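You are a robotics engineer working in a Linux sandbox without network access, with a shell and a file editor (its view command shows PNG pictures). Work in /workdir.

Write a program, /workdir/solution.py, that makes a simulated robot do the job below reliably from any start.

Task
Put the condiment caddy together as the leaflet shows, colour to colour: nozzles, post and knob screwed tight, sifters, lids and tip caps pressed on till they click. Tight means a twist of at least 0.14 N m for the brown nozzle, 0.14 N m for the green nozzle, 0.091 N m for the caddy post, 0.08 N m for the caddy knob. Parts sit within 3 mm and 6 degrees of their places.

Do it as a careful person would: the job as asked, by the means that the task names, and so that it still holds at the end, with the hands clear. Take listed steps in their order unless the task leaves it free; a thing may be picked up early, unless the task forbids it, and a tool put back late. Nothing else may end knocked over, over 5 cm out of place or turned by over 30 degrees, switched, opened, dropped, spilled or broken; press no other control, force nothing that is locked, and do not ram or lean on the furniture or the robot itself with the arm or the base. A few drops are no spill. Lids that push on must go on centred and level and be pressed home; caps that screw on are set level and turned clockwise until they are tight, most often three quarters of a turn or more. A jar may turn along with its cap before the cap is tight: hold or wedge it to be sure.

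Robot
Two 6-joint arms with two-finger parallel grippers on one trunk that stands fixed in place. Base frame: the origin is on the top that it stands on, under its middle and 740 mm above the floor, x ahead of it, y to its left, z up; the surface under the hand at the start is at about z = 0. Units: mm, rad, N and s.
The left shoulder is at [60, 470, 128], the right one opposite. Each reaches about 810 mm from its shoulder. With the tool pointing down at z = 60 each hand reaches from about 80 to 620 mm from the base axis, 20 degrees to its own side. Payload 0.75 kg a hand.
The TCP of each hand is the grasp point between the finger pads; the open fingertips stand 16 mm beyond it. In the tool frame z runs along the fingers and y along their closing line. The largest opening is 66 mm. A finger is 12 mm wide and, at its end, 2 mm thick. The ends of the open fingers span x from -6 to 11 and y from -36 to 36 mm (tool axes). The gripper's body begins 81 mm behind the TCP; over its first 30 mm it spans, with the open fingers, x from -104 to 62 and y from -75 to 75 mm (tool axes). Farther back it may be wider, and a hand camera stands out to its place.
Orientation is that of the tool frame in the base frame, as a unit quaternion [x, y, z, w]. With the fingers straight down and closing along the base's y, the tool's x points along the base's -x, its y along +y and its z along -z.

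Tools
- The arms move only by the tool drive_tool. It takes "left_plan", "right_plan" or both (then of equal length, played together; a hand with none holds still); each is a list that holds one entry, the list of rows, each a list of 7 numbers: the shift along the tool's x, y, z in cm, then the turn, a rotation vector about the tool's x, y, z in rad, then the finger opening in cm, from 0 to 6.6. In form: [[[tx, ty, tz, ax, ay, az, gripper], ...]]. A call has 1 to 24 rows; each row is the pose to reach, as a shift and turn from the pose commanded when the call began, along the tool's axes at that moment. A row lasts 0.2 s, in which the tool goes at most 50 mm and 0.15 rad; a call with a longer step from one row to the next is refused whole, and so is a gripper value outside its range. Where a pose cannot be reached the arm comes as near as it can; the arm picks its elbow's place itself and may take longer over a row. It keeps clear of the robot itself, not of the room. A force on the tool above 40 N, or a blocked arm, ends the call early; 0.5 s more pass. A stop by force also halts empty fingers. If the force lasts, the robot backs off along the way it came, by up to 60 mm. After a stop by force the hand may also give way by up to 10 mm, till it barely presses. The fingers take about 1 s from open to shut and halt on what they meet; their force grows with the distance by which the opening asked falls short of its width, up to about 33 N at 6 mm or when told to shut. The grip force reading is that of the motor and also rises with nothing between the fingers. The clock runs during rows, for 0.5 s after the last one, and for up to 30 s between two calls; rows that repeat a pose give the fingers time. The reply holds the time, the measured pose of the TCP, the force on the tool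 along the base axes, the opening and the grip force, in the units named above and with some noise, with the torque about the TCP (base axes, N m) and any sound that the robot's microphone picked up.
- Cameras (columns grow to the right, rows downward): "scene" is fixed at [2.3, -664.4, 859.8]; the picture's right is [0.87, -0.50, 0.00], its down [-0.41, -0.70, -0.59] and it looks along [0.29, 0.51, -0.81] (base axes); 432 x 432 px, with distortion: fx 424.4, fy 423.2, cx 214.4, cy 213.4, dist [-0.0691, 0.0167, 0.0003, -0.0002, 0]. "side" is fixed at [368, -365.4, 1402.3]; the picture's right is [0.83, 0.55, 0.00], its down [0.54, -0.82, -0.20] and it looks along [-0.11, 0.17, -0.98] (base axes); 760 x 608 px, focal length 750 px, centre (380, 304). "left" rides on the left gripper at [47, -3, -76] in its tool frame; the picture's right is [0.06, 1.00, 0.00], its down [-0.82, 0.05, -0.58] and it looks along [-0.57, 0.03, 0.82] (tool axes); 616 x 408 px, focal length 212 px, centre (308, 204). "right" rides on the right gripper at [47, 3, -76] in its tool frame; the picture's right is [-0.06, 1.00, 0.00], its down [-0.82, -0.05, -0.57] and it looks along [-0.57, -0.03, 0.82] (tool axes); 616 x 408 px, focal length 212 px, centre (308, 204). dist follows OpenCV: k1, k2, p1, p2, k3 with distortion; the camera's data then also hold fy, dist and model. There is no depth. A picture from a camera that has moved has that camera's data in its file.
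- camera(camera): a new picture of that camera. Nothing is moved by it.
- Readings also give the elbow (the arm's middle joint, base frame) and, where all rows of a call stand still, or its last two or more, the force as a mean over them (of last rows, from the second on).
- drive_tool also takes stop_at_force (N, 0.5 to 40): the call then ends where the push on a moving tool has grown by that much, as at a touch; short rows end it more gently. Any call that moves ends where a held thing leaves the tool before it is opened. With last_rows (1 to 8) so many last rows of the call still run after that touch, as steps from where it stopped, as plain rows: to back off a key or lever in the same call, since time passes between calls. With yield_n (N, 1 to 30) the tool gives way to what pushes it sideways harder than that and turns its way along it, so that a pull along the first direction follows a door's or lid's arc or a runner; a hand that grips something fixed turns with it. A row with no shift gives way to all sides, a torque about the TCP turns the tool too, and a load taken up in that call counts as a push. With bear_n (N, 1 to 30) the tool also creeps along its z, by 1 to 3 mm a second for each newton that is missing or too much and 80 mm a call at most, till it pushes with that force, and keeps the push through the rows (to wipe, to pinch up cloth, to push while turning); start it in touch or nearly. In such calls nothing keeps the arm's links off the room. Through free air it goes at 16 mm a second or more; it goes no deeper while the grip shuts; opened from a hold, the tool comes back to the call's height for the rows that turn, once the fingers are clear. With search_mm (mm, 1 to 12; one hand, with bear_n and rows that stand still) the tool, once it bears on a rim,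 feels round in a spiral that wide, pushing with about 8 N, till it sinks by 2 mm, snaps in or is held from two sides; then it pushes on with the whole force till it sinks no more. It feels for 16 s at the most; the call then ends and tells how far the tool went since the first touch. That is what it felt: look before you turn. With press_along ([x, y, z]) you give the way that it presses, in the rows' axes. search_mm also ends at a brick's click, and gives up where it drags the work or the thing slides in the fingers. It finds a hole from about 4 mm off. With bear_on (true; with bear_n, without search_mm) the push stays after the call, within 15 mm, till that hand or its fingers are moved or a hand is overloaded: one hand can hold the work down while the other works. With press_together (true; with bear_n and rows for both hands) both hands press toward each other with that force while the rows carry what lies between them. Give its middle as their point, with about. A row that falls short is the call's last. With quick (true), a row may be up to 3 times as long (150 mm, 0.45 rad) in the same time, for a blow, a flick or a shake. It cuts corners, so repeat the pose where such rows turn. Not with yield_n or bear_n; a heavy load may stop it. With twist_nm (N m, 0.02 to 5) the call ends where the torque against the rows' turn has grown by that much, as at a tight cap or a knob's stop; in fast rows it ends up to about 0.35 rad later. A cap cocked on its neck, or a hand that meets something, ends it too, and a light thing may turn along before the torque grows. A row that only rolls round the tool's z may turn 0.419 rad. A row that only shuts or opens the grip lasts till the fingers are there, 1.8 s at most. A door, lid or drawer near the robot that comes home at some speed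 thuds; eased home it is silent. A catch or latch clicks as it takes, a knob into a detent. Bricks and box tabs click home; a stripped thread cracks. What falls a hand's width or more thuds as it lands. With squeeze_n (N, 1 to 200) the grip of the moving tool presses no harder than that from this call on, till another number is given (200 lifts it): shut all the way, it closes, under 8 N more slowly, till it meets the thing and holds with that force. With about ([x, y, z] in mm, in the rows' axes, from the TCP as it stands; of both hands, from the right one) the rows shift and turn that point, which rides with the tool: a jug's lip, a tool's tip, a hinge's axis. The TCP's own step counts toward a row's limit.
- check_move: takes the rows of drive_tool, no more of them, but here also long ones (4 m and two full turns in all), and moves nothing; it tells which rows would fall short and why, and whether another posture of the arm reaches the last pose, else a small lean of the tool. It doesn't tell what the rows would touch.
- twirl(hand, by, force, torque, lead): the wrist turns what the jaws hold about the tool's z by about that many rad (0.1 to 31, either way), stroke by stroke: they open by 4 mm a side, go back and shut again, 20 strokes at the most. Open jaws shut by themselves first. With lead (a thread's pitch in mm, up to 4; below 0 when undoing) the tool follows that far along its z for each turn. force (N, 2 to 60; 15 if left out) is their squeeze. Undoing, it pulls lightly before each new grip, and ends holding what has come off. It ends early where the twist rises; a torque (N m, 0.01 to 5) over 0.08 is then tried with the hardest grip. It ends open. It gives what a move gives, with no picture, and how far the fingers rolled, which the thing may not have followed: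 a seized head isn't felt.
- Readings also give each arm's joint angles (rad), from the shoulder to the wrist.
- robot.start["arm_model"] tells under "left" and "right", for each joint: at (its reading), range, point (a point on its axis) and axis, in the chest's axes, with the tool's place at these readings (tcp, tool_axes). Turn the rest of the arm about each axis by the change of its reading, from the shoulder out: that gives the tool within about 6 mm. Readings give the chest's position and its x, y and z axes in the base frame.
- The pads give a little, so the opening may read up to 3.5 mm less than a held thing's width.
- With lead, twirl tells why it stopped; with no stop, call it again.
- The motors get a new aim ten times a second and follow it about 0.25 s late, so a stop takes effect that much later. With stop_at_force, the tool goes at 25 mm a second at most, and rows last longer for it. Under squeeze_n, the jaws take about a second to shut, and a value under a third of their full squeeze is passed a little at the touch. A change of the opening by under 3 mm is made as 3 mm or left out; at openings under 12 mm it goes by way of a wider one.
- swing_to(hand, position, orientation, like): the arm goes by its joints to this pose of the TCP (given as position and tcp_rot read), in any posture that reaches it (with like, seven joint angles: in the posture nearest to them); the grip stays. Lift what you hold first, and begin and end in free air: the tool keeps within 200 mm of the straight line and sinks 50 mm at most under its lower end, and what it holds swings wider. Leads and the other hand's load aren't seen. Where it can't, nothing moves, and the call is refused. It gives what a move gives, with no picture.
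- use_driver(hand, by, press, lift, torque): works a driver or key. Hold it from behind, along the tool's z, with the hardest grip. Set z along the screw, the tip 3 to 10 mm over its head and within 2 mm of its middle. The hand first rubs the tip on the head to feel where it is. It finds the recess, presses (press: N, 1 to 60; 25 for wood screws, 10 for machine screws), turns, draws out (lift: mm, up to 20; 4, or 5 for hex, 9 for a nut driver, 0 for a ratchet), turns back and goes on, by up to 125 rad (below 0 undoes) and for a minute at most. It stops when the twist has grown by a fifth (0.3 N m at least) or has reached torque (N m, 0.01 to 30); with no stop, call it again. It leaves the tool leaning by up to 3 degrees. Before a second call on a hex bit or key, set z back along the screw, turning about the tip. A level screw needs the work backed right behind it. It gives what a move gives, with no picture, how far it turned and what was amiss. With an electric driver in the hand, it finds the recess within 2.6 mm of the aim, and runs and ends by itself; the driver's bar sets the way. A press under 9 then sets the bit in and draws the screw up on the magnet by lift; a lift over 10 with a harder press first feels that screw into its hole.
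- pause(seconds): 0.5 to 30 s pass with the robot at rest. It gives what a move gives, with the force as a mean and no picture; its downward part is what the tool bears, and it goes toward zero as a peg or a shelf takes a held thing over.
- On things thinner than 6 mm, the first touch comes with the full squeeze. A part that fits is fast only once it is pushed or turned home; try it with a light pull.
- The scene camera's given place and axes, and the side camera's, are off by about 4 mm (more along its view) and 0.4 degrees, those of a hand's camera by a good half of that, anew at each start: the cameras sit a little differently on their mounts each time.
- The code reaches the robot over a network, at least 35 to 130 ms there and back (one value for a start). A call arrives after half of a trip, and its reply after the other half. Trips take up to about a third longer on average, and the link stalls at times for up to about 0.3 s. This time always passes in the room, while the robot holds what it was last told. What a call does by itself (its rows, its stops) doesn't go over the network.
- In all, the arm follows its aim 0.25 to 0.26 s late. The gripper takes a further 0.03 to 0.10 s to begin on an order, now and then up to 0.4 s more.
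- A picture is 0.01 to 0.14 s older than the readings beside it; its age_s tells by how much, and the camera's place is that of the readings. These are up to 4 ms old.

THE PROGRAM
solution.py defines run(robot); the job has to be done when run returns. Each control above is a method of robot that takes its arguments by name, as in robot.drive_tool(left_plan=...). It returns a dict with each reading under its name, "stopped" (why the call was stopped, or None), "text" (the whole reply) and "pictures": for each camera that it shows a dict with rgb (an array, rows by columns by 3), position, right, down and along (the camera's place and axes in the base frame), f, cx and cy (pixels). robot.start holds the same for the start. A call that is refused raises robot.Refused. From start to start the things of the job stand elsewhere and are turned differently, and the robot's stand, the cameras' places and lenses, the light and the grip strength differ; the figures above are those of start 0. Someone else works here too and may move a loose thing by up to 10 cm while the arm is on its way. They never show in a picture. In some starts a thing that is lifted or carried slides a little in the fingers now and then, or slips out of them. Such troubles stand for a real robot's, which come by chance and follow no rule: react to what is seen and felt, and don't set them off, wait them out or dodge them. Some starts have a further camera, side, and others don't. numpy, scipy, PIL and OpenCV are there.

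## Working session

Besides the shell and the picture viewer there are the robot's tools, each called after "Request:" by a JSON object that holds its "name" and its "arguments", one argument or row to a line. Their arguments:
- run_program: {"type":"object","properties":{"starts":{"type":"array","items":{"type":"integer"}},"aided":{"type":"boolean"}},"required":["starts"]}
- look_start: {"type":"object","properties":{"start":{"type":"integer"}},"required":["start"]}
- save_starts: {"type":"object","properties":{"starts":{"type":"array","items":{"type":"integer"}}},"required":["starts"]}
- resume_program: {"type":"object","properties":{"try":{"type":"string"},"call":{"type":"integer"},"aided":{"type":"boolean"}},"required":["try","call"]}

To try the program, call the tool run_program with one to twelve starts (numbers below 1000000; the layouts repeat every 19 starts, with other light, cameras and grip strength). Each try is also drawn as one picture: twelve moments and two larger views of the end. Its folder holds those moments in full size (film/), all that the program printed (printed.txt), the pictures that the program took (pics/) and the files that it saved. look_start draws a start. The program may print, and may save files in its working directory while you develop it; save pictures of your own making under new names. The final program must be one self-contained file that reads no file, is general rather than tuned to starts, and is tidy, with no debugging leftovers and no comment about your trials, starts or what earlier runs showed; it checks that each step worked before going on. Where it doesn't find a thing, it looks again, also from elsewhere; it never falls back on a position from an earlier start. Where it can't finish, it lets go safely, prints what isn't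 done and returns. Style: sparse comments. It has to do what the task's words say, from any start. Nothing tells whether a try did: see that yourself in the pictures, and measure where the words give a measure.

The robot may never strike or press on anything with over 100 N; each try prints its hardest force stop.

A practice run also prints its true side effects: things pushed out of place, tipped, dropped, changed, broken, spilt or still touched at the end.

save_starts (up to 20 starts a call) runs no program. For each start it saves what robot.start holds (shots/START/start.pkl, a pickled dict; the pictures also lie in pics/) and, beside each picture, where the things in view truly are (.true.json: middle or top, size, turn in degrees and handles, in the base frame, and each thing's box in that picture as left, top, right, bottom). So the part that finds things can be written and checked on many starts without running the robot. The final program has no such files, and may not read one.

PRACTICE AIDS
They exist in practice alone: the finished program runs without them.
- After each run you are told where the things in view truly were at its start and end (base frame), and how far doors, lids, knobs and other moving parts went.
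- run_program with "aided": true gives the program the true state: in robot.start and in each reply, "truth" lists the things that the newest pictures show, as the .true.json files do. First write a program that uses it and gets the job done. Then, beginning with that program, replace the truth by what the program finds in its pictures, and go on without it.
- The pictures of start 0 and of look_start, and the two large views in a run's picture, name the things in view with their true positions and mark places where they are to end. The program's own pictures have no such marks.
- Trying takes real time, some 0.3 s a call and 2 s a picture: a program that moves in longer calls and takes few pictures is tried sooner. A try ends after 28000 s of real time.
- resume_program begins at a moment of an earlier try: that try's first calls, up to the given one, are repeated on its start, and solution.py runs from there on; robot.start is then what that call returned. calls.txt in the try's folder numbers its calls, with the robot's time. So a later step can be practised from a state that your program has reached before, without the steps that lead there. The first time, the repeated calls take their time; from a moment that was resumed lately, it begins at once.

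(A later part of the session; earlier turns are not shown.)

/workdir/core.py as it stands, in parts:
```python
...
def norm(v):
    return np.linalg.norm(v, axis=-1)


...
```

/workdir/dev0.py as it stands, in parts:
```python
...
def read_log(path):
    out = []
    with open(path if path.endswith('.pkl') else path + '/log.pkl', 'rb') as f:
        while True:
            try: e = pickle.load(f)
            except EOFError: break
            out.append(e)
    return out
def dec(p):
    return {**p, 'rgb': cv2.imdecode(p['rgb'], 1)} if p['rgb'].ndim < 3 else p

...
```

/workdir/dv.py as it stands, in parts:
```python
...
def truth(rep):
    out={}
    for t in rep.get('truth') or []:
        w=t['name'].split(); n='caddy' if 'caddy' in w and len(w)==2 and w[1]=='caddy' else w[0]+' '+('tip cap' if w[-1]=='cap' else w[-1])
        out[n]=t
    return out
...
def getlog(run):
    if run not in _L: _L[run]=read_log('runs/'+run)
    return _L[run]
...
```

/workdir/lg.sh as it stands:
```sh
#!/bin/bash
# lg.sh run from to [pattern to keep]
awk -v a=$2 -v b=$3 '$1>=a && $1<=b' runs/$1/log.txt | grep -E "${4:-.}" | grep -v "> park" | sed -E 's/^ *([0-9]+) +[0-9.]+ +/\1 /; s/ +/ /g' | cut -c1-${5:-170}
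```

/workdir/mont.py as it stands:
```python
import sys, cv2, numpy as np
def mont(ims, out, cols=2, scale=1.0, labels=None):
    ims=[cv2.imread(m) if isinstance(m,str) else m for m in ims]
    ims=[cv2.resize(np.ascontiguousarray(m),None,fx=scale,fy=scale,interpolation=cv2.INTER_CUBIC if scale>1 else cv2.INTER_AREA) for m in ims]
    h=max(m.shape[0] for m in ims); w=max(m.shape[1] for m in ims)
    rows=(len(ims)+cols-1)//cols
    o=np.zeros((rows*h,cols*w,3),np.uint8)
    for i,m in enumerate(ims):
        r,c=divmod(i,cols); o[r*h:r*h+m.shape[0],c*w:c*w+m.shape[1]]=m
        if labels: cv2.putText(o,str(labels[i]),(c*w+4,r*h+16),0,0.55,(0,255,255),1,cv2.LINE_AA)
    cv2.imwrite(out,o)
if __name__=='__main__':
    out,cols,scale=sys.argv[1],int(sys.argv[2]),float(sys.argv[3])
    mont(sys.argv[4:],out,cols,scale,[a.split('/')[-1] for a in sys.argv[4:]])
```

View /workdir/v/m.png

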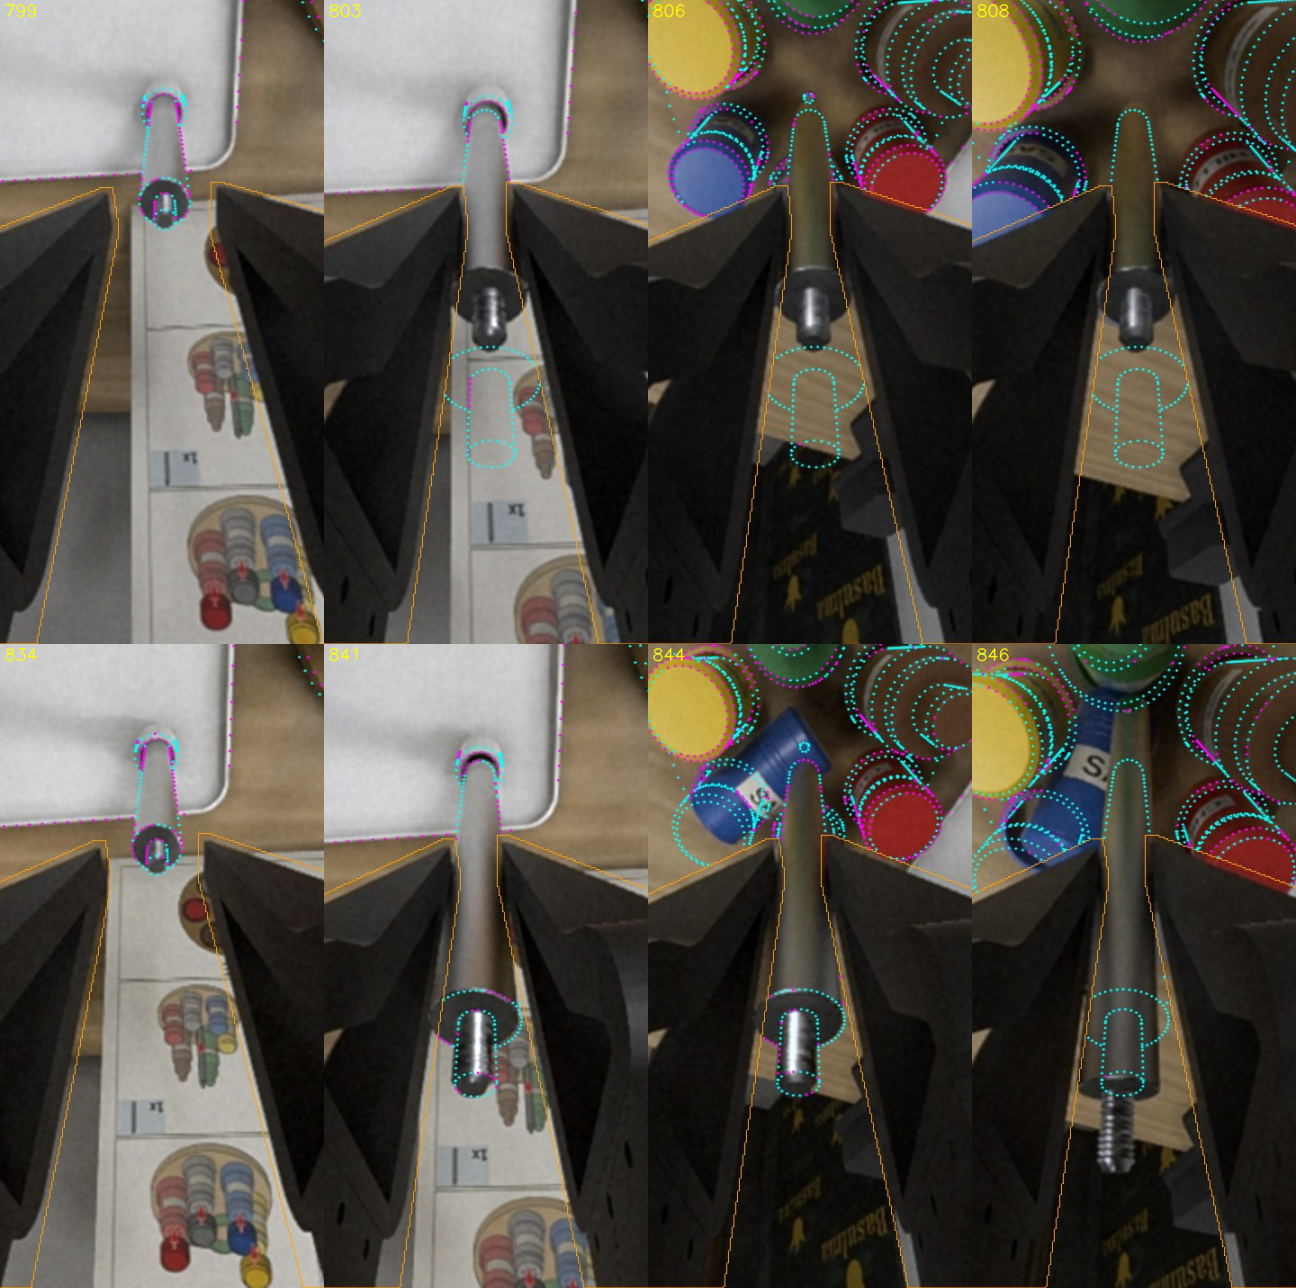

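```bash
cd /workdir; grep -E "LOOK|=== " runs/025_start65/log.txt | awk '$1>540 && $1<850' | python3 -c "
import sys,re
for l in sys.stdin:
    if '===' in l: print(l.strip()); continue
    d=eval(l[l.index('{'):]); print(l.split()[0], {k:v for k,v in d.items() if 'blue' in k}, end='; ')
" | cut -c1-900; cat src/e_plan.py
```

```text
543 {'blue lid': 0.28}; 545 {'blue lid': 0.35}; 550 {}; 552 {}; 554 {}; 567 {}; 567  657.9 === install brown cruet
569 {}; 571 {}; 578 {}; 580 {'blue shaker': 0.21, 'blue lid': 0.14}; 582 {'blue shaker': 0.19, 'blue lid': 0.13}; 595 {'blue shaker': 0.25, 'blue lid': 0.1}; 595  689.5 === install green nozzle
597 {}; 599 {}; 603 {}; 606 {'blue lid': 0.06}; 608 {'blue lid': 0.08}; 624 {'blue lid': 0.11}; 637 {'blue shaker': 0.4, 'blue lid': 0.12}; 639 {'blue shaker': 0.34, 'blue lid': 0.09}; 657 {}; 657  768.4 === install brown nozzle
659 {'blue shaker': 0.33}; 662 {}; 668 {}; 671 {}; 673 {}; 679 {}; 706 {}; 719 {'blue lid': 0.14}; 721 {'blue shaker': 0.58, 'blue lid': 0.11}; 742 {'blue lid': 0.1}; 742  869.6 === install green tip cap
745 {}; 747 {}; 749 {}; 754 {}; 756 {}; 765 {}; 768 {'blue shaker': 0.44, 'blue lid': 0.15}; 770 {'blue shaker': 0.48}; 774 {'blue shaker': 0.46}; 776 {}; 779 {}; 797 {}; 797  940.1 === install brown tip cap
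799 {}; 801 {}; 808 {}; 810 {}; 813 {}; 830 {}; 830  975.2 === install post
832 {}; 834 {}; 841 {}; 844 {'blue shaker': 0.48, 'blue lid': 0.16}; 846 {'blue shaker': 0.26, 'blue lid': 0.14}; 


# ---------------------------------------------------------------- keeping clear

# The hand as balls (x, y, z, radius) in the tool frame; a finger's y counts from its pad.
FINGER_BALLS = np.array([
    (0.5, 1.3, 14.5, 1.8), (4, 1.3, 14.5, 1.8), (7.5, 1.3, 14.5, 1.8), (-1, 3, 8, 3), (3.5, 3, 8, 3), (8, 3, 8, 3),
    (-3, 5, 0, 4.8), (2.5, 5, 0, 4.8), (8, 5, 0, 4.8), (-5, 8.5, -12, 7.5), (7, 8.5, -12, 7.5), (-8, 12.5, -24, 10),
    (7, 12.5, -24, 10), (-11, 15, -38, 12), (11, 15, -38, 12), (-15, 17, -52, 13), (19, 17, -52, 13),
    (-7, 17, -68, 14), (8, 17, -68, 14)])
BODY_BALLS = np.array(
    [(x, y, -92, 17) for x in (-6, 6) for y in np.linspace(-64, 64, 7)]
    + [(x, y, z, 21) for x, z in ((-92, -115), (-70, -122)) for y in (-10, 10)]
    + [(-22, 0, -100, 17), (22, 0, -100, 17), (52, 0, -87, 15), (-46, 0, -125, 17), (0, 0, -140, 38), (0, 0, -195, 45)])


def hand_balls(opening):
    finger = FINGER_BALLS + [0, opening / 2, 0, 0]
    return np.vstack([finger, finger * [1, -1, 1, 1], BODY_BALLS])


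def thing_balls(thing, p, R):
    """Balls that fill a thing at a pose."""
    r = min(thing.radius / 2, 6)
    ring = (thing.radius - r) * heading(np.arange(8) * TURN / 8)
    X = np.vstack([ring + z * UP for z in np.linspace(r, thing.height - r, int(thing.height / 22) + 2)])
    return np.c_[p + X @ R.T, np.full(len(X), r)]


class Room:
    """What stands about, as upright tubes (x, y, outer radius, inner radius, top)."""

    def __init__(self, world, skip=()):
        self.world = world
        tubes = [(0, 0, 60, -99, 900)] + [(60, y, r, -999, top) for y in (-470, 470) for r, top in ((125, 30), (60, 190))]
        self.trays = [t for t in world.things if t.kind == 'tray']
        for thing in world.things + list(world.lost):
            if thing in skip or thing.hand or not thing.pieces:
                continue
            if thing.R[2, 2] < 0.95:
                ends = thing.p + np.outer(np.linspace(0.25, 0.75, int(thing.height / 30) + 2) * thing.height, thing.R[:, 2])
                tubes += [(x, y, 1.15 * thing.radius, -99, z + thing.radius) for x, y, z in ends]
                continue
            for shape, at, _ in thing.pieces:
                inner = shape[-1, 0] if thing.kind == 'caddy' and shape[-1, 0] else -999
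                for (r0, z0), (r1, z1) in zip(shape, shape[1:]):
                    if z1 > z0:
                        x, y, z = thing.p + thing.R @ (at + z1 * UP)
                        tubes.append((x, y, max(r0, r1), inner, z))
        self.tubes = np.array(tubes, float)
        # The leaflet leans back from behind the trays.
        self.back = max([t.p[0] + abs(t.R[0, :2]) @ TRAY_HALF for t in self.trays], default=470) + 15

    def gaps(self, X):
        """Distances from points to the nearest thing that stands up from the floor."""
        x, y, outer, inner, top = self.tubes.T
        rho = np.hypot(X[..., :1] - x, X[..., 1:2] - y)
        sides = [(np.maximum(rho - outer, inner - rho), X[..., 2:] - top)]
        sides += [(abs(tray_distance((X - t.p) @ t.R)[..., None] + 2.5) - 2.5, X[..., 2:] - TRAY_RIM) for t in self.trays]
        out = np.minimum((self.back + 0.5 * X[..., 2] - X[..., 0]) * 0.89, X[..., 1] - self.world.arms[1].wall)
        for a, b in sides:
            out = np.minimum(out, (np.hypot(np.maximum(a, 0), np.maximum(b, 0)) + np.minimum(np.maximum(a, b), 0)).min(-1))
        return out

    def clearance(self, balls, poses):
        """The least gap of balls that ride with the tool, for each of some poses."""
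        X = np.array([p + balls[:, :3] @ R.T for p, R in poses])
        low = X[..., 2] - balls[:, 3] - floor_at(self.world, X)
        return np.minimum(self.gaps(X) - balls[:, 3], np.where(balls[:, 3] < 6.5, 12, 1) * low).min(1)


def line(a, b, R, step=8.0):
    return [(a + t * (b - a), R) for t in np.linspace(0, 1, int(norm(b - a) / step) + 2)]


def travel(world, arm, p, R, within=None):
    """Takes the tool to a pose over whatever stands in the way."""
    room = Room(world)
    balls = hand_balls(max(arm.opening, arm.width))
    if arm.held:
        balls = np.vstack([balls, thing_balls(arm.held, arm.held.p, arm.held.R)])
    p0, R0 = arm.pose()
    ends = room.clearance(balls, [(p0, R0), (p, R)])
    ways = [[]]
    for z in np.arange(max(p0[2], p[2]), 340, 25):
        a, b = (arm.nearest(np.array([*at[:2], z]), turned) for at, turned in ((p0, R0), (p, R)))
        if a is not None and b is not None:
            ways.append([(a, R0), (b, R)])
            out = ((a + b) / 2 - arm.shoulder) * [1, 1, 0]
            middle = tool(np.arctan2(out[1], out[0]))
            ways += [[(a, R0), (arm.shoulder * [1, 1, 0] + r * unit(out) + z * UP, middle), (b, R)] for r in (330,)]
    best = None
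    for via in ways:
        poses = via + [(p, R)]
        route = arm.route(poses, 14)
        if abs(np.diff(route, axis=0)).max(initial=0) > 0.5 or not all(arm.reaches(q, 0.04) for q in route[:-1]):
            continue
        along = [arm.pose(q) for q in route]
        at = np.array([pose[0] for pose in along])
        # Near the ends no more room can be asked for than there is.
        wanted = np.minimum(16, np.minimum(ends[0] - 1.5 + norm(at - p0) / 8, ends[1] - 1.5 + norm(at - p) / 8))
        spare = (room.clearance(balls, along) - wanted).min()
        if best is None or spare > best[0] + 1:
            best = spare, poses
        if spare >= 0:
            break
    if best is None or best[0] < -12:
        raise Trouble(f'no clear way for the {arm.side} arm')
    arm.move(best[1], 28 if arm.held else 38, within)
```

```bash
cd /workdir; grep -E "LOOK|=== " runs/025_start65/log.txt | awk '$1>300 && $1<560' | python3 -c "
import sys,re
for l in sys.stdin:
    if '===' in l: print(l.strip()); continue
    d=eval(l[l.index('{'):]); print(l.split()[0], {k:v for k,v in d.items() if 'blue' in k}, end='; ')
" | cut -c1-700 | tail -12; cat runs/025_start65/printed.txt | cut -c1-150 | head -40
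```

```text
314 {'blue sifter': 0.85, 'blue shaker': 0.48}; 314  375.1 === install blue sifter
316 {'blue sifter': 0.9}; 318 {'blue sifter': 0.87}; 322 {}; 324 {'blue shaker': 0.59, 'blue lid': 0.87}; 326 {'blue lid': 0.9, 'blue shaker': 0.58}; 343 {'blue lid': 0.88, 'blue shaker': 0.54, 'blue sifter': 0.81}; 343  404.8 === install yellow lid
346 {}; 348 {}; 352 {}; 354 {'blue shaker': 0.41, 'blue sifter': 0.46}; 363 {'blue shaker': 0.41, 'blue sifter': 0.71}; 366 {'blue shaker': 0.53, 'blue sifter': 0.76}; 368 {'blue sifter': 0.55, 'blue shaker': 0.46}; 372 {'blue sifter': 0.58, 'blue shaker': 0.49}; 374 {'blue sifter': 0.81, 'blue shaker': 0.61, 'blue lid': 0.91}; 376 {'blue sifter': 0.83, 'blue shaker': 0.61, 'blue lid': 0.9}; 392 {'blue lid': 0.91, 'blue sifter': 0.82, 'blue shaker': 0.65}; 392  462.9 === install red lid
394 {}; 396 {}; 401 {}; 403 {'blue sifter': 0.75, 'blue shaker': 0.33}; 405 {'blue sifter': 0.76, 'blue shaker': 0.32}; 413 {'blue sifter': 0.75, 'blue shaker': 0.29}; 427 {'blue sifter': 0.76, 'blue shaker': 0.44}; 427  497.9 === install grey lid
429 {}; 431 {}; 437 {}; 439 {'blue sifter': 0.75, 'blue shaker': 0.57}; 441 {'blue sifter': 0.72, 'blue shaker': 0.58}; 458 {'blue lid': 0.95, 'blue sifter': 0.46, 'blue shaker': 0.22}; 458  530.3 === install blue lid
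461 {'blue lid': 0.79}; 463 {'blue lid': 0.74}; 470 {}; 472 {'blue sifter': 0.59, 'blue shaker': 0.52}; 482 {'blue sifter': 0.72, 'blue shaker': 0.47, 'blue lid': 0.77}; 485 {'blue sifter': 0.73, 'blue shaker': 0.55, 'blue lid': 0.84}; 487 {'blue sifter': 0.61, 'blue shaker': 0.51, 'blue lid': 0.81}; 491 {'blue sifter': 0.57, 'blue shaker': 0.59}; 493 {'blue sifter': 0.55, 'blue shaker': 0.28}; 495 {'blue sifter': 0.58, 'blue shaker': 0.25}; 501 {'blue sifter': 0.76, 'blue shaker': 0.34}; 516 {'blue sifter': 0.4, 'blue shaker': 0.44, 'blue lid': 0.21}; 516  594.4 === install green cruet
519 {}; 522 {}; 529 {}; 531 {}; 540 {'blue lid': 0.3}; 543 {'blue lid': 0.28}; 545 {'blue lid': 0.35}; 550 {}; 552 {}; 554 {}; 
missing after survey []
yellow shaker seated; calls 22-45 t 65 off [-0.7 -0.3  0.1]
red shaker seated; calls 45-95 t 125 off [0.6 1.1 0. ]
grey shaker seated; calls 95-123 t 159 off [1.1 0.4 0.1]
blue shaker seated; calls 123-174 t 219 off [0.2 0.7 0. ]
yellow sifter seated; calls 174-234 t 287 off [ 0.1 -0.1  0.1]
red sifter seated; calls 234-264 t 318 off [-0.   0.2 -0.1]
grey sifter seated; calls 264-314 t 375 off [-0.1 -0.2 -0.1]
blue sifter seated; calls 314-343 t 405 off [0.2 0.1 0.2]
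yellow lid seated; calls 343-392 t 463 off [0.  0.  0.3]
red lid seated; calls 392-427 t 498 off [ 0.  -0.   0.2]
grey lid seated; calls 427-458 t 530 off [0.1 0.  0.1]
blue lid seated; calls 458-516 t 594 off [0. 0. 0.]
green cruet seated; calls 516-567 t 658 off [-0.1  0.8  0. ]
brown cruet seated; calls 567-595 t 690 off [0.6 0.3 0. ]
green nozzle seated; calls 595-657 t 768 off [-0.1  0.1  0.2]
brown nozzle seated; calls 657-742 t 870 off [-0.   0.1  0.2]
green tip cap seated; calls 742-797 t 940 off [0.1 0.  0.1]
brown tip cap seated; calls 797-830 t 975 off [0.1 0.  0.1]
Setback: the post did not go onto its base.
Setback: the post could not be stood up within reach.
Setback: the post could not be stood up within reach.
Setback: the post could not be stood up within reach.
Setback: the post could not be stood up within reach.
Not done: post, knob.
cpu 217
```

```bash
cd /workdir; ./lg.sh 025_start65 485 519 . 190; python3 - <<'E'
import cv2
from mont import mont
ns=(491,493,495,501,516,540)
mont([cv2.imread(f'runs/025_start65/ov/{n:04d}.jpg')[0:520,300:940] for n in ns],'v/m.png',3,0.75,ns)
E
```

```text
485 LOOK {'caddy': 0.68, 'blue sifter': 0.73, 'blue shaker': 0.55, 'yellow sifter': 0.71, 'yellow lid': 0.83, 'yellow shaker': 0.8, 'green cruet': 0.64, 'blue lid': 0.84}
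486 r 1 [168.6 -59.7 39.9] tilt [ 0. -0.2] q6 1.38 F [0.4 0.5 1.5] T 0.05 w 56.0 
487 LOOK {'caddy': 0.69, 'blue sifter': 0.61, 'blue shaker': 0.51, 'yellow shaker': 0.75, 'blue lid': 0.81}
488 r 4 [167.4 -60.7 19.9] tilt [0. 0.1] q6 1.38 F [0.5 0.1 1.7] T 0.0 w 56.0 
489 r 2 [166.5 -61.2 18.8] tilt [-0.3 -0.1] q6 1.38 F [ 0.4 -0.4 3.3] T 0.02 w 41.2 
489 = grasp True
489 > lift right blue lid
490 r 4 [165.7 -62.2 39.6] tilt [-0.2 -0.1] q6 1.38 F [-0.5 -0.6 -2.9] T 0.05 w 41.2 
491 LOOK {'caddy': 0.72, 'blue sifter': 0.57, 'blue shaker': 0.59, 'yellow shaker': 0.79}
491 in hand blue lid 0.77 [ 1.6 0. 18.7] -> [ 1.7 -0. 18.2] axis [ 0.3 -0. ] -> [0.3 0. ]
491 > insert right blue lid
492 r 12 [ 284.8 -114.7 136.3] tilt [-0.3 -0.1] q6 0.29 F [-1.9 -2.9 -0.2] T -0.04 w 41.0 
493 LOOK {'caddy': 0.74, 'blue sifter': 0.55, 'blue shaker': 0.28, 'yellow lid': 0.83, 'grey shaker': 0.86, 'green cruet': 0.69, 'red lid': 0.77, 'grey lid': 0.32, 'red shaker': 0.57}
493 > check_caddy right 
493 = check_caddy False
494 r 3 [ 286. -113.8 112.1] tilt [-0.3 -0.4] q6 0.28 F [0.7 1. 1.3] T -0.01 w 41.0 
495 LOOK {'caddy': 0.76, 'blue sifter': 0.58, 'blue shaker': 0.25, 'yellow lid': 0.81, 'yellow shaker': 0.38, 'grey shaker': 0.84, 'green cruet': 0.7, 'red lid': 0.78, 'red sifter': 0.6, 're
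496 r 1 [ 285.9 -112.5 109.6] tilt [-0.3 -0.3] q6 0.28 F [0.5 0.1 0.9] T -0.04 w 41.0 
496 > lower right ..
497 r 2 [ 285.9 -112.3 105.7] tilt [-0.1 -0.2] q6 0.29 F [0.9 1.2 7.1] T -0.04 w 41.0 
498 r 2 [ 286.2 -111.8 105.5] tilt [0.1 0.1] q6 0.29 F [ 0.3 -0.3 10.7] T -0.06 w 41.0 
498 = lower 9.85
499 r 1 [ 285.2 -112.8 110.4] tilt [-0.2 -0.1] q6 0.28 F [-0.3 0.9 -0.4] T 0.05 w 41.0 
500 r 2 [ 285.1 -113.3 113.4] tilt [-0.2 -0.3] q6 0.29 F [0.6 0.2 1.6] T -0.05 w 41.0 
501 LOOK {'caddy': 0.77, 'yellow lid': 0.83, 'grey shaker': 0.84, 'red lid': 0.78, 'green cruet': 0.72, 'red sifter': 0.55, 'red shaker': 0.51, 'grey lid': 0.28, 'blue sifter': 0.76, 'blue s
502 r 1 [ 286.7 -113.3 110. ] tilt [-0.4 -0.2] q6 0.28 F [-0.2 0.3 1.4] T -0.01 w 41.0 
502 > lower right ..
503 r 3 [ 286.7 -112.5 105.5] tilt [-0.4 -0.4] q6 0.28 F [-0.5 0.2 1.8] T 0.04 w 41.0 
504 r 2 [ 285.8 -112.2 102.2] tilt [-0. -0.4] q6 0.28 F [ 1.8 4. -0.2] T 0.06 w 41.0 
505 r 2 [ 286.4 -113.1 100.7] tilt [-0.3 -0.1] q6 0.28 F [1.6 2.7 0.5] T -0.03 w 41.0 
506 r 2 [ 286.5 -113.7 96.8] tilt [-0.3 -0.3] q6 0.28 F [-1. -0.9 1.4] T -0.02 w 41.0 
507 r 2 [ 287. -113.2 96.8] tilt [-0.1 -0. ] q6 0.29 F [1.9 2.5 1.3] T -0.01 w 41.0 
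508 r 2 [ 287.2 -112.9 96.5] tilt [-0. -0.] q6 0.29 F [-1.1 -0.7 4.3] T 0.0 w 41.0 
509 r 2 [ 287.5 -112.6 96.2] tilt [0.1 0.1] q6 0.29 F [0.2 0.1 9. ] T 0.01 w 41.0 
509 = lower 0.59
510 r 3 [ 287.3 -112.6 96.4] tilt [0.1 0.1] q6 0.29 F [-1.1 -0.7 8.1] T -0.01 w 41.0 
511 r 3 [ 287.3 -112.5 96.4] tilt [0. 0.2] q6 0.29 F [ 0. -0.1 6.9] T 0.03 w 40.9 
511 > click right blue lid
512 r 3 [ 286.6 -113. 95.5] tilt [0. 0.1] q6 0.29 F [ 0.7 0.8 10.4] T 0.06 w 40.9 heard: snap
513 r 2 [ 286.6 -112.9 95.6] tilt [-0. 0.1] q6 0.29 F [-0.3 -2.5 1.7] T 0.0 w 40.9 
514 r 2 [ 286.8 -112.8 95.7] tilt [0.1 0.1] q6 0.29 F [-0.5 -1.1 -0.4] T 0.0 w 50.9 
514 > withdraw right blue lid
515 r 6 [ 286.9 -112.3 146.2] tilt [0.2 0.3] q6 0.29 F [-0.2 0.5 -1.1] T -0.01 w 50.9 
516 LOOK {'caddy': 0.66, 'green cruet': 0.71, 'socket': 0.64, 'yellow lid': 0.8, 'yellow shaker': 0.61, 'grey shaker': 0.81, 'red lid': 0.79, 'red shaker': 0.6, 'grey lid': 0.34, 'blue sifte
516 blue lid seated; calls 458-516 t 594 off [0. 0. 0.]
516 === install green cruet
516 > good_grip green cruet
516 > grasp Grip(left,green cruet,yaw 0.00,lean 0.00,open 55)
517 r 11 [ 320.8 -440.3 251.4] tilt [ 0.3 -0.1] q6 0.18 F [ 0.8 0.7 -0.9] T -0.04 w 50.9 
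518 l 12 [409.5 44.6 172.5] tilt [ 0.2 -0.1] q6 -0.91 F [-2.5 5.3 -1.8] T -0.02 w 55.3 
519 LOOK {'caddy': 0.59, 'green tip cap': 0.71, 'yellow lid': 0.25, 'green cruet': 0.81}
```

View /workdir/v/m.png

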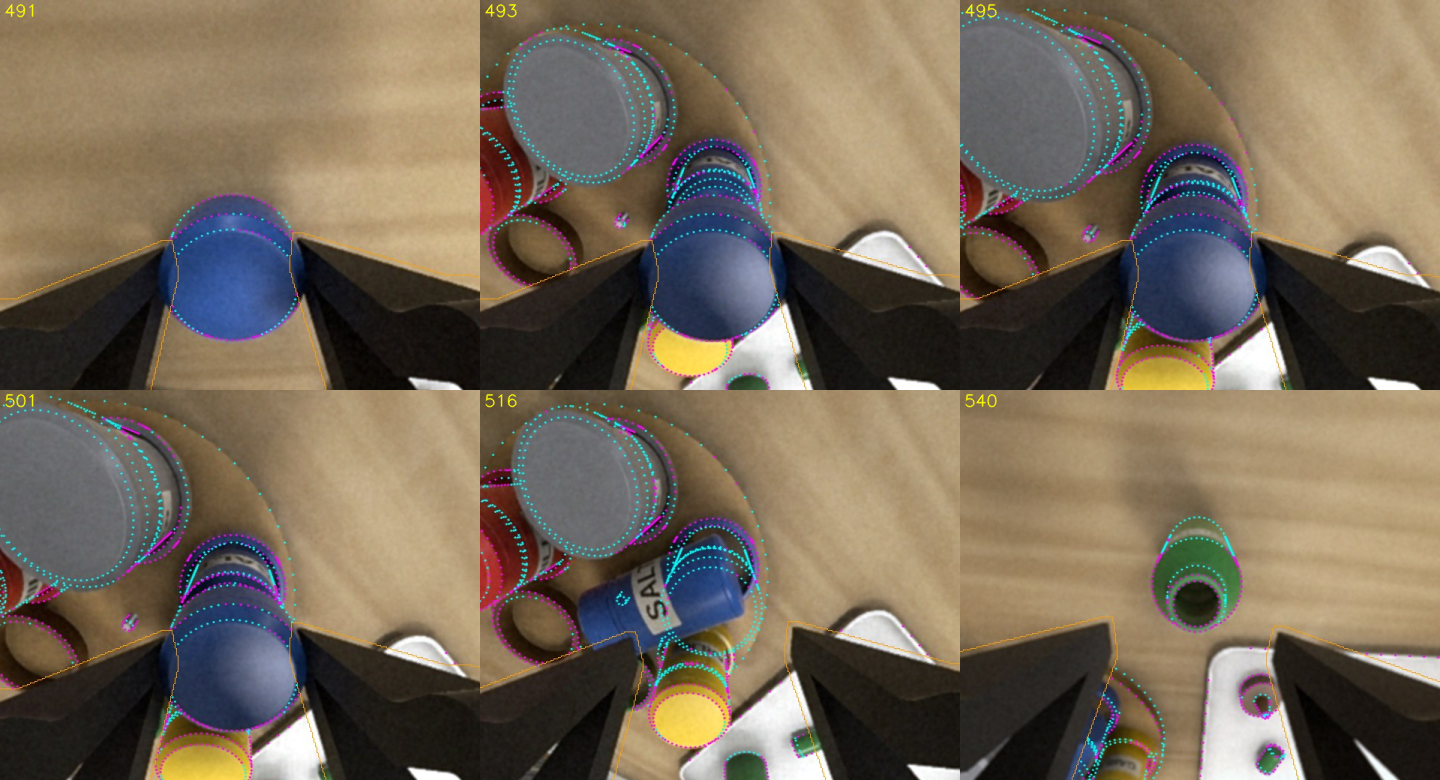

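```bash
cd /workdir; ls runs/025_start65/ ; ls runs/025_start65/pics | wc -l; ls runs/025_start65/pics | grep -E "^0?51[0-9]"; sed -n '510,520p' runs/025_start65/calls.txt | cut -c1-260; cat dv.py | head -40; cat dev0.py
```

```text
calls.txt
ck
film
film.png
log.pkl
log.txt
ov
pics
printed.txt
solution.py
748
515_left.json
515_left.png
517_left.json
517_left.png
510 588.2 s drive_tool
511 589.4 s drive_tool
512 590.5 s drive_tool
513 591.5 s drive_tool
514 592.6 s drive_tool
515 594.4 s drive_tool
516 594.4 s camera
517 597.7 s drive_tool
518 600.8 s drive_tool
519 600.8 s camera
520 602.1 s drive_tool
# offline helpers
import numpy as np, cv2, types, time, sys
import core
from core import *
from dev0 import read_log, dec
from mont import mont
np.set_printoptions(suppress=True,precision=2,linewidth=200)
def overlay(world,pic,sc=2,things=None):
    im=cv2.resize((np.clip(pic.plain*200,0,255)).astype(np.uint8)[...,::-1],None,fx=sc,fy=sc,interpolation=cv2.INTER_CUBIC)
    c=cv2.findContours(cv2.resize(1-pic.free,None,fx=sc,fy=sc,interpolation=cv2.INTER_NEAREST),cv2.RETR_LIST,cv2.CHAIN_APPROX_SIMPLE)[0]
    cv2.drawContours(im,c,-1,(0,160,255),1)
    for t in things or world.things:
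        if t.hand not in (None,pic.arm): continue
        p,R=world.pose_in(pic,t)
        e=Edges(pic,t,p,R,[o for o in world.things if o is not t and o.pieces],np.zeros((6,6)))
        if e.count<10: continue
        m=e.match(np.zeros(6),.9).max(1)
        for u,k in zip(e.uv,m): cv2.circle(im,tuple(((u+.5)*sc*16-8).astype(int)),14,(255,0,255) if k>.4 else (255,255,0),-1,cv2.LINE_AA,4)
    return im
def truth(rep):
    out={}
    for t in rep.get('truth') or []:
        w=t['name'].split(); n='caddy' if 'caddy' in w and len(w)==2 and w[1]=='caddy' else w[0]+' '+('tip cap' if w[-1]=='cap' else w[-1])
        out[n]=t
    return out
def offline(run):
    L=read_log(run); st=dict(L[0][2]); st['pictures']={k:dec(v) for k,v in st['pictures'].items()}
    robot=types.SimpleNamespace(start=st); arms={s:Arm(robot,s) for s in('left','right')}
    return L,arms,World(list(arms.values()))
import pickle, glob
_L={}
def getlog(run):
    if run not in _L: _L[run]=read_log('runs/'+run)
    return _L[run]
def fresh(J):
    J.world.__dict__.setdefault('lost',set()); J.__dict__.setdefault('blocked',[])
    for t in J.world.things+J.parts:
        n=Thing(t.kind,t.colour)
        for k,v in n.__dict__.items():
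            if k in('pieces','radius','height','extent') or k not in t.__dict__: t.__dict__[k]=v
import os, sys, time, pickle
import numpy as np, cv2
from scipy.spatial.transform import Rotation as Rot

def tool(yaw=0.0, pitch=0.0):
    R0 = np.diag([-1.0, 1.0, -1.0])
    return Rot.from_euler('z', yaw).as_matrix() @ Rot.from_euler('y', -pitch).as_matrix() @ R0

class Log:
    def __init__(s, robot):
        s._r = robot; s.start = robot.start; s.Refused = robot.Refused
        s._f = open('log.pkl', 'wb'); s._put('start', {}, robot.start)
    def _put(s, name, kw, rep):
        rep = dict(rep)
        rep['pictures'] = {c: {**p, 'rgb': cv2.imencode('.png', p['rgb'])[1]} for c, p in rep.get('pictures', {}).items()}
        pickle.dump((name, kw, rep), s._f); s._f.flush()
    def __getattr__(s, name):
        def f(**kw):
            rep = getattr(s._r, name)(**kw); s._put(name, kw, rep); return rep
        return f

def read_log(path):
    out = []
    with open(path if path.endswith('.pkl') else path + '/log.pkl', 'rb') as f:
        while True:
            try: e = pickle.load(f)
            except EOFError: break
            out.append(e)
    return out
def dec(p):
    return {**p, 'rgb': cv2.imdecode(p['rgb'], 1)} if p['rgb'].ndim < 3 else p

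class Arm:
    def __init__(s, robot, side):
        s.r, s.side = robot, side
        s.p = np.array(robot.start[side + '_position'], float)
        s.R = Rot.from_quat(robot.start[side + '_tcp_rot']).as_matrix()
        s.g = 6.6
    def go(s, p, R=None, g=None, still=2, **kw):
        if g is not None: s.g = g
        if R is None: R = s.R
        p = np.array(p, float)
        d = s.R.T @ (p - s.p); w = Rot.from_matrix(s.R.T @ R).as_rotvec()
        n = int(max(np.linalg.norm(d) / 35, np.linalg.norm(w) / 0.14)) + 1
        rows = [[*(d * k / n / 10), *(w * k / n), s.g] for k in range(1, n + 1)]
        rows = (rows + [rows[-1]] * still)[:24]
        rep = s.r.drive_tool(**{s.side + '_plan': [[[float(x) for x in r] for r in rows]]}, **kw)
        s.p, s.R = p, R
        Rm = Rot.from_quat(rep[s.side + '_tcp_rot']).as_matrix()
        print('go', s.side, p.round(1), 'err', (np.array(rep[s.side + '_position']) - p).round(1), np.degrees(Rot.from_matrix(Rm @ R.T).as_rotvec()).round(2), rep['stopped'], rep['t'], rep[s.side + '_force'], rep[s.side + '_gripper_width'])
        return rep
    def snap(s):
        return s.r.camera(camera=s.side)
```

```bash
cd /workdir; python3 - <<'E'
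from dv import *
L=getlog('025_start65')
for n in range(509,517):
    name,kw,rep=L[n]; print(n,name,list(rep['pictures']), rep['t'], [ (t['name'],t['centre'],t.get('tilt')) for t in rep.get('truth') or [] if 'blue' in t['name']])
print(L[513][2]['text'])
print(L[515][1])
im=dec(L[516][2]['pictures']['right'])['rgb'][...,::-1]
im2=dec(L[501][2]['pictures']['right'])['rgb'][...,::-1]
mont([im2[20:230,180:400],im[20:230,180:400]],'v/m.png',2,3)
E
ls runs/025_start65/pics | head -12; ls runs/025_start65/film
```

```text
509 drive_tool [] 587.0 [('blue salt shaker', [288.0, -114.0, 50.0], 0), ('blue sifter', [288.0, -113.0, 81.0], 0), ('blue shaker lid', [289.0, -113.0, 88.0], 0)]
510 drive_tool [] 588.2 [('blue salt shaker', [288.0, -114.0, 50.0], 0), ('blue sifter', [288.0, -114.0, 81.0], 0), ('blue shaker lid', [289.0, -113.0, 88.0], 0)]
511 drive_tool [] 589.4 [('blue salt shaker', [288.0, -114.0, 50.0], 0), ('blue sifter', [288.0, -113.0, 81.0], 0), ('blue shaker lid', [289.0, -113.0, 88.0], 0)]
512 drive_tool [] 590.5 [('blue salt shaker', [288.0, -114.0, 50.0], 0), ('blue sifter', [288.0, -114.0, 81.0], 0), ('blue shaker lid', [288.0, -114.0, 87.0], 0)]
513 drive_tool [] 591.5 [('blue salt shaker', [288.0, -114.0, 50.0], 0), ('blue sifter', [288.0, -114.0, 81.0], 0), ('blue shaker lid', [288.0, -114.0, 87.0], 0)]
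514 drive_tool [] 592.6 [('blue salt shaker', [286.0, -112.0, 51.0], 3), ('blue sifter', [285.0, -111.0, 82.0], 3), ('blue shaker lid', [285.0, -111.0, 89.0], 3)]
515 drive_tool [] 594.4 [('blue salt shaker', [309.0, -124.0, 53.0], 93), ('blue sifter', [336.0, -138.0, 51.0], 93), ('blue shaker lid', [342.0, -141.0, 51.0], 93)]
000_left.json
000_left.png
000_right.json
000_right.png
000_scene.json
000_scene.png
000_side.json
000_side.png
003_left.json
003_left.png
006_left.json
006_left.png
00_0s.png
01_59s.png
02_108s.png
03_171s.png
04_264s.png
05_408s.png
06_661s.png
07_817s.png
08_1005s.png
09_1241s.png
10_1530s.png
11_1810s.pngTraceback (most recent call last):
  File "<stdin>", line 4, in <module>
KeyError: 't'
```

View /workdir/v/m.png

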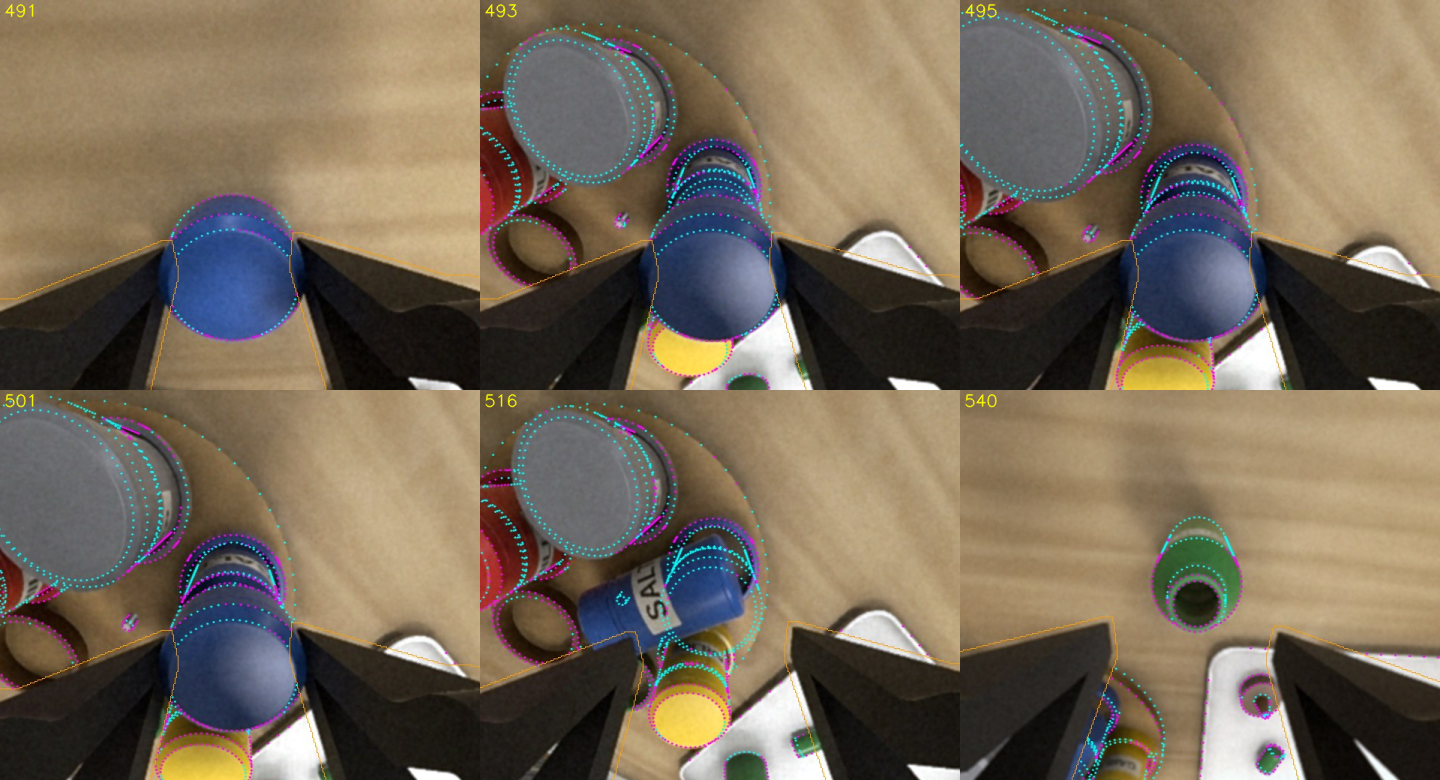

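```bash
cd /workdir; ls runs | tr '\n' ' '; cat > t31.py <<'E'
from dv import *
import glob,sys
# motion of the held thing when the fingers open
for run in sorted(glob.glob('runs/02*')+glob.glob('runs/01[5-9]*')):
    try: L=read_log(run)
    except Exception as e: continue
    last=None; out=[]; cnt={}
    for n,(name,kw,rep) in enumerate(L):
        if 'left_position' not in rep or not rep.get('truth'): continue
        if last is not None and name=='drive_tool':
            for s in('left','right'):
                w0,w1=last[s+'_gripper_width'],rep[s+'_gripper_width']
                if w1>w0+4 and last[s+'_gripper_force']>8:
                    T0,T1=truth(last),truth(rep); p=np.array(last[s+'_position'])
                    c=[(norm(np.array(t['centre'])-p),k) for k,t in T0.items() if k in T1]
                    if not c: continue
                    d,k=min(c)
                    if d>40: continue
                    mv=np.array(T1[k]['centre'])-T0[k]['centre']; kind=k.split()[-1]; cnt[kind]=cnt.get(kind,0)+1
                    if norm(mv[:2])>2.5 or mv[2]>1 or (T1[k].get('tilt',0)>=2 and T1[k].get('tilt',0)<60): out.append((n,k,list(mv),T0[k].get('tilt'),T1[k].get('tilt'),w0,last[s+'_gripper_force']))
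        last=rep
    print(run,cnt)
    for o in out: print('    ',o)
E
OMP_NUM_THREADS=1 python3 t31.py 2>&1 | cut -c1-170
```

```text
002_start0 003_start0 004_start0 005_start1 005_start12 005_start15 005_start17 005_start7 005_start9 006_start0 007_start0 008_start0 009_start0 010_start0 011_start0 012_start0 013_start0 014_start0 015_start0 016_start0 017_start0 018_start0 019_start0 020_start0 021_start0 022_start15 022_start5 022_start7 023_start0 023_start15 023_start5 023_start7 024_start1 024_start11 024_start3 024_start6 025_start21 025_start42 025_start65 025_start85 runs/015_start0 {'nozzle': 5}
     (2, 'brown nozzle', [np.float64(3.0), np.float64(2.0), np.float64(1.0)], 0, 2, 32.5, 33.1)
runs/016_start0 {}
runs/017_start0 {}
runs/018_start0 {}
runs/019_start0 {}
runs/020_start0 {}
runs/021_start0 {}
runs/022_start15 {'shaker': 1, 'sifter': 3}
runs/022_start5 {'caddy': 1, 'shaker': 2, 'sifter': 2}
runs/022_start7 {}
runs/023_start0 {'shaker': 6, 'sifter': 6, 'lid': 4, 'cruet': 4, 'nozzle': 3, 'cap': 1}
     (915, 'brown nozzle', [np.float64(3.0), np.float64(1.0), np.float64(0.0)], 2, 0, 10.4, 32.7)
runs/023_start15 {'shaker': 6, 'sifter': 8, 'lid': 4, 'cruet': 3, 'nozzle': 3, 'cap': 2}
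     (910, 'brown nozzle', [np.float64(2.0), np.float64(2.0), np.float64(0.0)], 1, 0, 10.4, 32.9)
runs/023_start5 {'caddy': 1, 'shaker': 6, 'sifter': 6, 'lid': 3, 'cruet': 2, 'nozzle': 12}
     (866, 'brown nozzle', [np.float64(2.0), np.float64(-5.0), np.float64(1.0)], 0, 3, 32.2, 32.8)
     (895, 'brown nozzle', [np.float64(-5.0), np.float64(-2.0), np.float64(-1.0)], 1, 2, 32.4, 33.2)
     (1097, 'brown nozzle', [np.float64(-2.0), np.float64(2.0), np.float64(0.0)], 1, 0, 32.2, 33.2)
runs/023_start7 {'shaker': 5, 'sifter': 6, 'lid': 3, 'cruet': 2}
runs/024_start1 {'cruet': 1}
runs/024_start11 {'caddy': 1, 'cruet': 1}
runs/024_start3 {'cruet': 2}
runs/024_start6 {'caddy': 1, 'cruet': 1}
runs/025_start21 {'shaker': 6, 'sifter': 7, 'lid': 4, 'cruet': 3, 'nozzle': 3, 'cap': 2}
runs/025_start42 {'shaker': 6, 'sifter': 15, 'lid': 4, 'cruet': 3, 'nozzle': 3, 'cap': 1}
runs/025_start65 {'shaker': 6, 'sifter': 7, 'lid': 4, 'cruet': 3, 'nozzle': 3, 'cap': 1}
     (63, 'red shaker', [np.float64(-5.0), np.float64(-2.0), np.float64(-7.0)], 1, 0, 40.7, 28.7)
     (341, 'blue sifter', [np.float64(0.0), np.float64(-2.0), np.float64(1.0)], 1, 3, 34.4, 28.9)
     (514, 'blue lid', [np.float64(-3.0), np.float64(3.0), np.float64(2.0)], 0, 3, 40.9, 28.1)
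runs/025_start85 {'shaker': 6, 'sifter': 7, 'lid': 4, 'cruet': 3, 'nozzle': 3, 'cap': 2}
```

```bash
cd /workdir; cat > t32.py <<'E'
from dv import *
import sys
run,a,b,key=sys.argv[1],int(sys.argv[2]),int(sys.argv[3]),sys.argv[4].replace('_',' ')
L=getlog(run)
for n in range(a,b+1):
    name,kw,rep=L[n]
    if 't' not in rep: continue
    s='left' if 'left_plan' in kw else 'right'
    print(n,len(kw.get(s+'_plan',[[]])[0]),s[0],rep[s+'_position'],rep[s+'_force'],rep[s+'_gripper_width'],rep[s+'_gripper_force'],[(k.split()[-1],[int(x) for x in t['centre']],t.get('tilt')) for k,t in truth(rep).items() if key in k])
E
python3 t32.py 025_start65 333 343 blue;python3 t32.py 025_start65 505 515 blue;  ./lg.sh 025_start65 333 343 . 150
```

```text
333 2 r [291.4, -114.2, 94.3] [-0.3, 0.2, 1.0] 34.4 29.0 [('shaker', [288, -114, 50], 0), ('sifter', [289, -114, 82], 0), ('lid', [276, 100, 14], 0)]
334 2 r [291.4, -114.1, 93.9] [0.4, 2.1, 9.2] 34.4 29.3 [('shaker', [288, -114, 50], 0), ('sifter', [289, -114, 82], 0), ('lid', [276, 100, 14], 0)]
335 3 r [291.4, -114.2, 94.0] [0.8, 2.2, 7.5] 34.4 28.8 [('shaker', [288, -114, 50], 0), ('sifter', [289, -114, 82], 0), ('lid', [276, 100, 14], 0)]
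336 3 r [291.2, -114.6, 93.9] [1.0, 2.5, 12.1] 34.4 28.8 [('shaker', [288, -114, 50], 0), ('sifter', [288, -115, 82], 1), ('lid', [276, 100, 14], 0)]
337 3 r [290.9, -114.8, 93.7] [1.3, 3.6, 14.6] 34.4 28.7 [('shaker', [288, -115, 50], 0), ('sifter', [288, -115, 82], 1), ('lid', [276, 100, 14], 0)]
338 3 r [290.2, -115.4, 92.9] [1.8, 2.5, 19.2] 34.4 29.3 [('shaker', [288, -115, 50], 1), ('sifter', [287, -116, 81], 1), ('lid', [276, 100, 14], 0)]
339 3 r [290.0, -115.6, 92.8] [0.8, 1.6, 21.1] 34.4 28.5 [('shaker', [288, -115, 50], 1), ('sifter', [287, -116, 81], 1), ('lid', [276, 100, 14], 0)]
340 2 r [290.0, -115.7, 93.2] [0.6, 1.1, 4.3] 34.4 28.9 [('shaker', [288, -115, 50], 1), ('sifter', [287, -116, 81], 1), ('lid', [276, 100, 14], 0)]
341 2 r [290.3, -115.1, 93.4] [1.1, 2.1, 0.4] 44.5 0.1 [('shaker', [287, -117, 51], 3), ('sifter', [287, -118, 82], 3), ('lid', [276, 100, 14], 0)]
342 5 r [290.4, -115.0, 135.7] [-0.1, 1.6, -2.9] 44.5 0.1 [('shaker', [287, -114, 50], 0), ('sifter', [287, -114, 81], 0), ('lid', [276, 100, 14], 0)]
505 2 r [289.5, -112.4, 99.4] [1.6, 2.7, 0.5] 41.0 27.9 [('shaker', [287, -113, 50], 0), ('sifter', [287, -113, 81], 0), ('lid', [288, -114, 92], 0)]
506 2 r [289.6, -113.0, 95.5] [-1.0, -0.9, 1.4] 41.0 27.9 [('shaker', [288, -114, 50], 0), ('sifter', [288, -114, 81], 0), ('lid', [288, -114, 89], 0)]
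507 2 r [290.1, -112.5, 95.4] [1.9, 2.5, 1.3] 41.0 27.7 [('shaker', [288, -114, 50], 0), ('sifter', [288, -114, 81], 0), ('lid', [289, -114, 89], 0)]
508 2 r [290.3, -112.2, 95.2] [-1.1, -0.7, 4.3] 41.0 27.7 [('shaker', [288, -114, 50], 0), ('sifter', [288, -114, 81], 0), ('lid', [289, -114, 88], 0)]
509 2 r [290.6, -111.8, 94.9] [0.2, 0.1, 9.0] 41.0 27.6 [('shaker', [288, -114, 50], 0), ('sifter', [288, -113, 81], 0), ('lid', [289, -113, 88], 0)]
510 3 r [290.4, -111.9, 95.0] [-0.8, -0.7, 8.3] 41.0 27.4 [('shaker', [288, -114, 50], 0), ('sifter', [288, -114, 81], 0), ('lid', [289, -113, 88], 0)]
511 3 r [290.4, -111.7, 95.1] [0.6, 0.2, 6.5] 40.9 28.0 [('shaker', [288, -114, 50], 0), ('sifter', [288, -113, 81], 0), ('lid', [289, -113, 88], 0)]
512 3 r [289.7, -112.2, 94.2] [0.4, 1.0, 11.1] 40.9 27.7 [('shaker', [288, -114, 50], 0), ('sifter', [288, -114, 81], 0), ('lid', [288, -114, 87], 0)]
513 2 r [289.7, -112.2, 94.3] [-0.3, -2.5, 1.7] 40.9 28.1 [('shaker', [288, -114, 50], 0), ('sifter', [288, -114, 81], 0), ('lid', [288, -114, 87], 0)]
514 2 r [289.9, -112.0, 94.4] [0.3, -2.7, 0.4] 50.9 0.0 [('shaker', [286, -112, 51], 3), ('sifter', [285, -111, 82], 3), ('lid', [285, -111, 89], 3)]
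515 6 r [290.0, -111.7, 144.9] [-0.2, 0.5, -1.1] 50.9 0.1 [('shaker', [309, -124, 53], 93), ('sifter', [336, -138, 51], 93), ('lid', [342, -141, 51], 93)]
333 r 2 [ 288.3 -114.8 95.4] tilt [-0.1 -0. ] q6 1.07 F [-0.3 0.2 1. ] T 0.0 w 34.4 
334 r 2 [ 288.3 -114.7 95. ] tilt [-0.1 0. ] q6 1.07 F [0.4 2.1 9.2] T -0.05 w 34.4 
334 = lower 0.54
335 r 3 [ 288.3 -114.9 95.1] tilt [-0. 0.1] q6 1.07 F [0.9 2.5 7.5] T -0.03 w 34.4 
335 > click right blue sifter
336 r 3 [ 288.1 -115.3 95. ] tilt [0.2 0.4] q6 1.07 F [ 1.5 2.6 10.8] T -0.05 w 34.4 
337 r 3 [ 287.8 -115.5 94.8] tilt [0.4 0.7] q6 1.07 F [ 2. 3.7 14.3] T 0.01 w 34.4 
338 r 3 [ 287.1 -116.2 94. ] tilt [0.6 1.1] q6 1.07 F [ 2.2 3.2 17.8] T 0.02 w 34.4 heard: snap
339 r 3 [ 286.9 -116.3 93.9] tilt [0.6 1. ] q6 1.07 F [ 1.2 1. 20. ] T 0.03 w 34.4 
340 r 2 [ 287. -116.4 94.3] tilt [0.6 1. ] q6 1.07 F [0.6 1.1 4.3] T 0.04 w 34.4 
341 r 2 [ 287.3 -115.8 94.5] tilt [0.7 1.3] q6 1.07 F [1.3 2. 1.5] T 0.06 w 44.5 
341 > withdraw right blue sifter
342 r 5 [ 287.4 -115.6 136.8] tilt [0.8 1.4] q6 1.07 F [-0.1 1.6 -2.9] T -0.02 w 44.5 
343 LOOK {'caddy': 0.73, 'brown nozzle': 0.84, 'green tip cap': 0.84, 'red lid': 0.86, 'grey lid': 0.88, 'blue lid': 0.88, 'green nozzle': 0.93, 'yell
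343 blue sifter seated; calls 314-343 t 405 off [0.2 0.1 0.2]
343 === install yellow lid
343 > good_grip yellow lid
343 > grasp Grip(left,yellow lid,yaw 0.52,lean 0.00,open 55.5)
```

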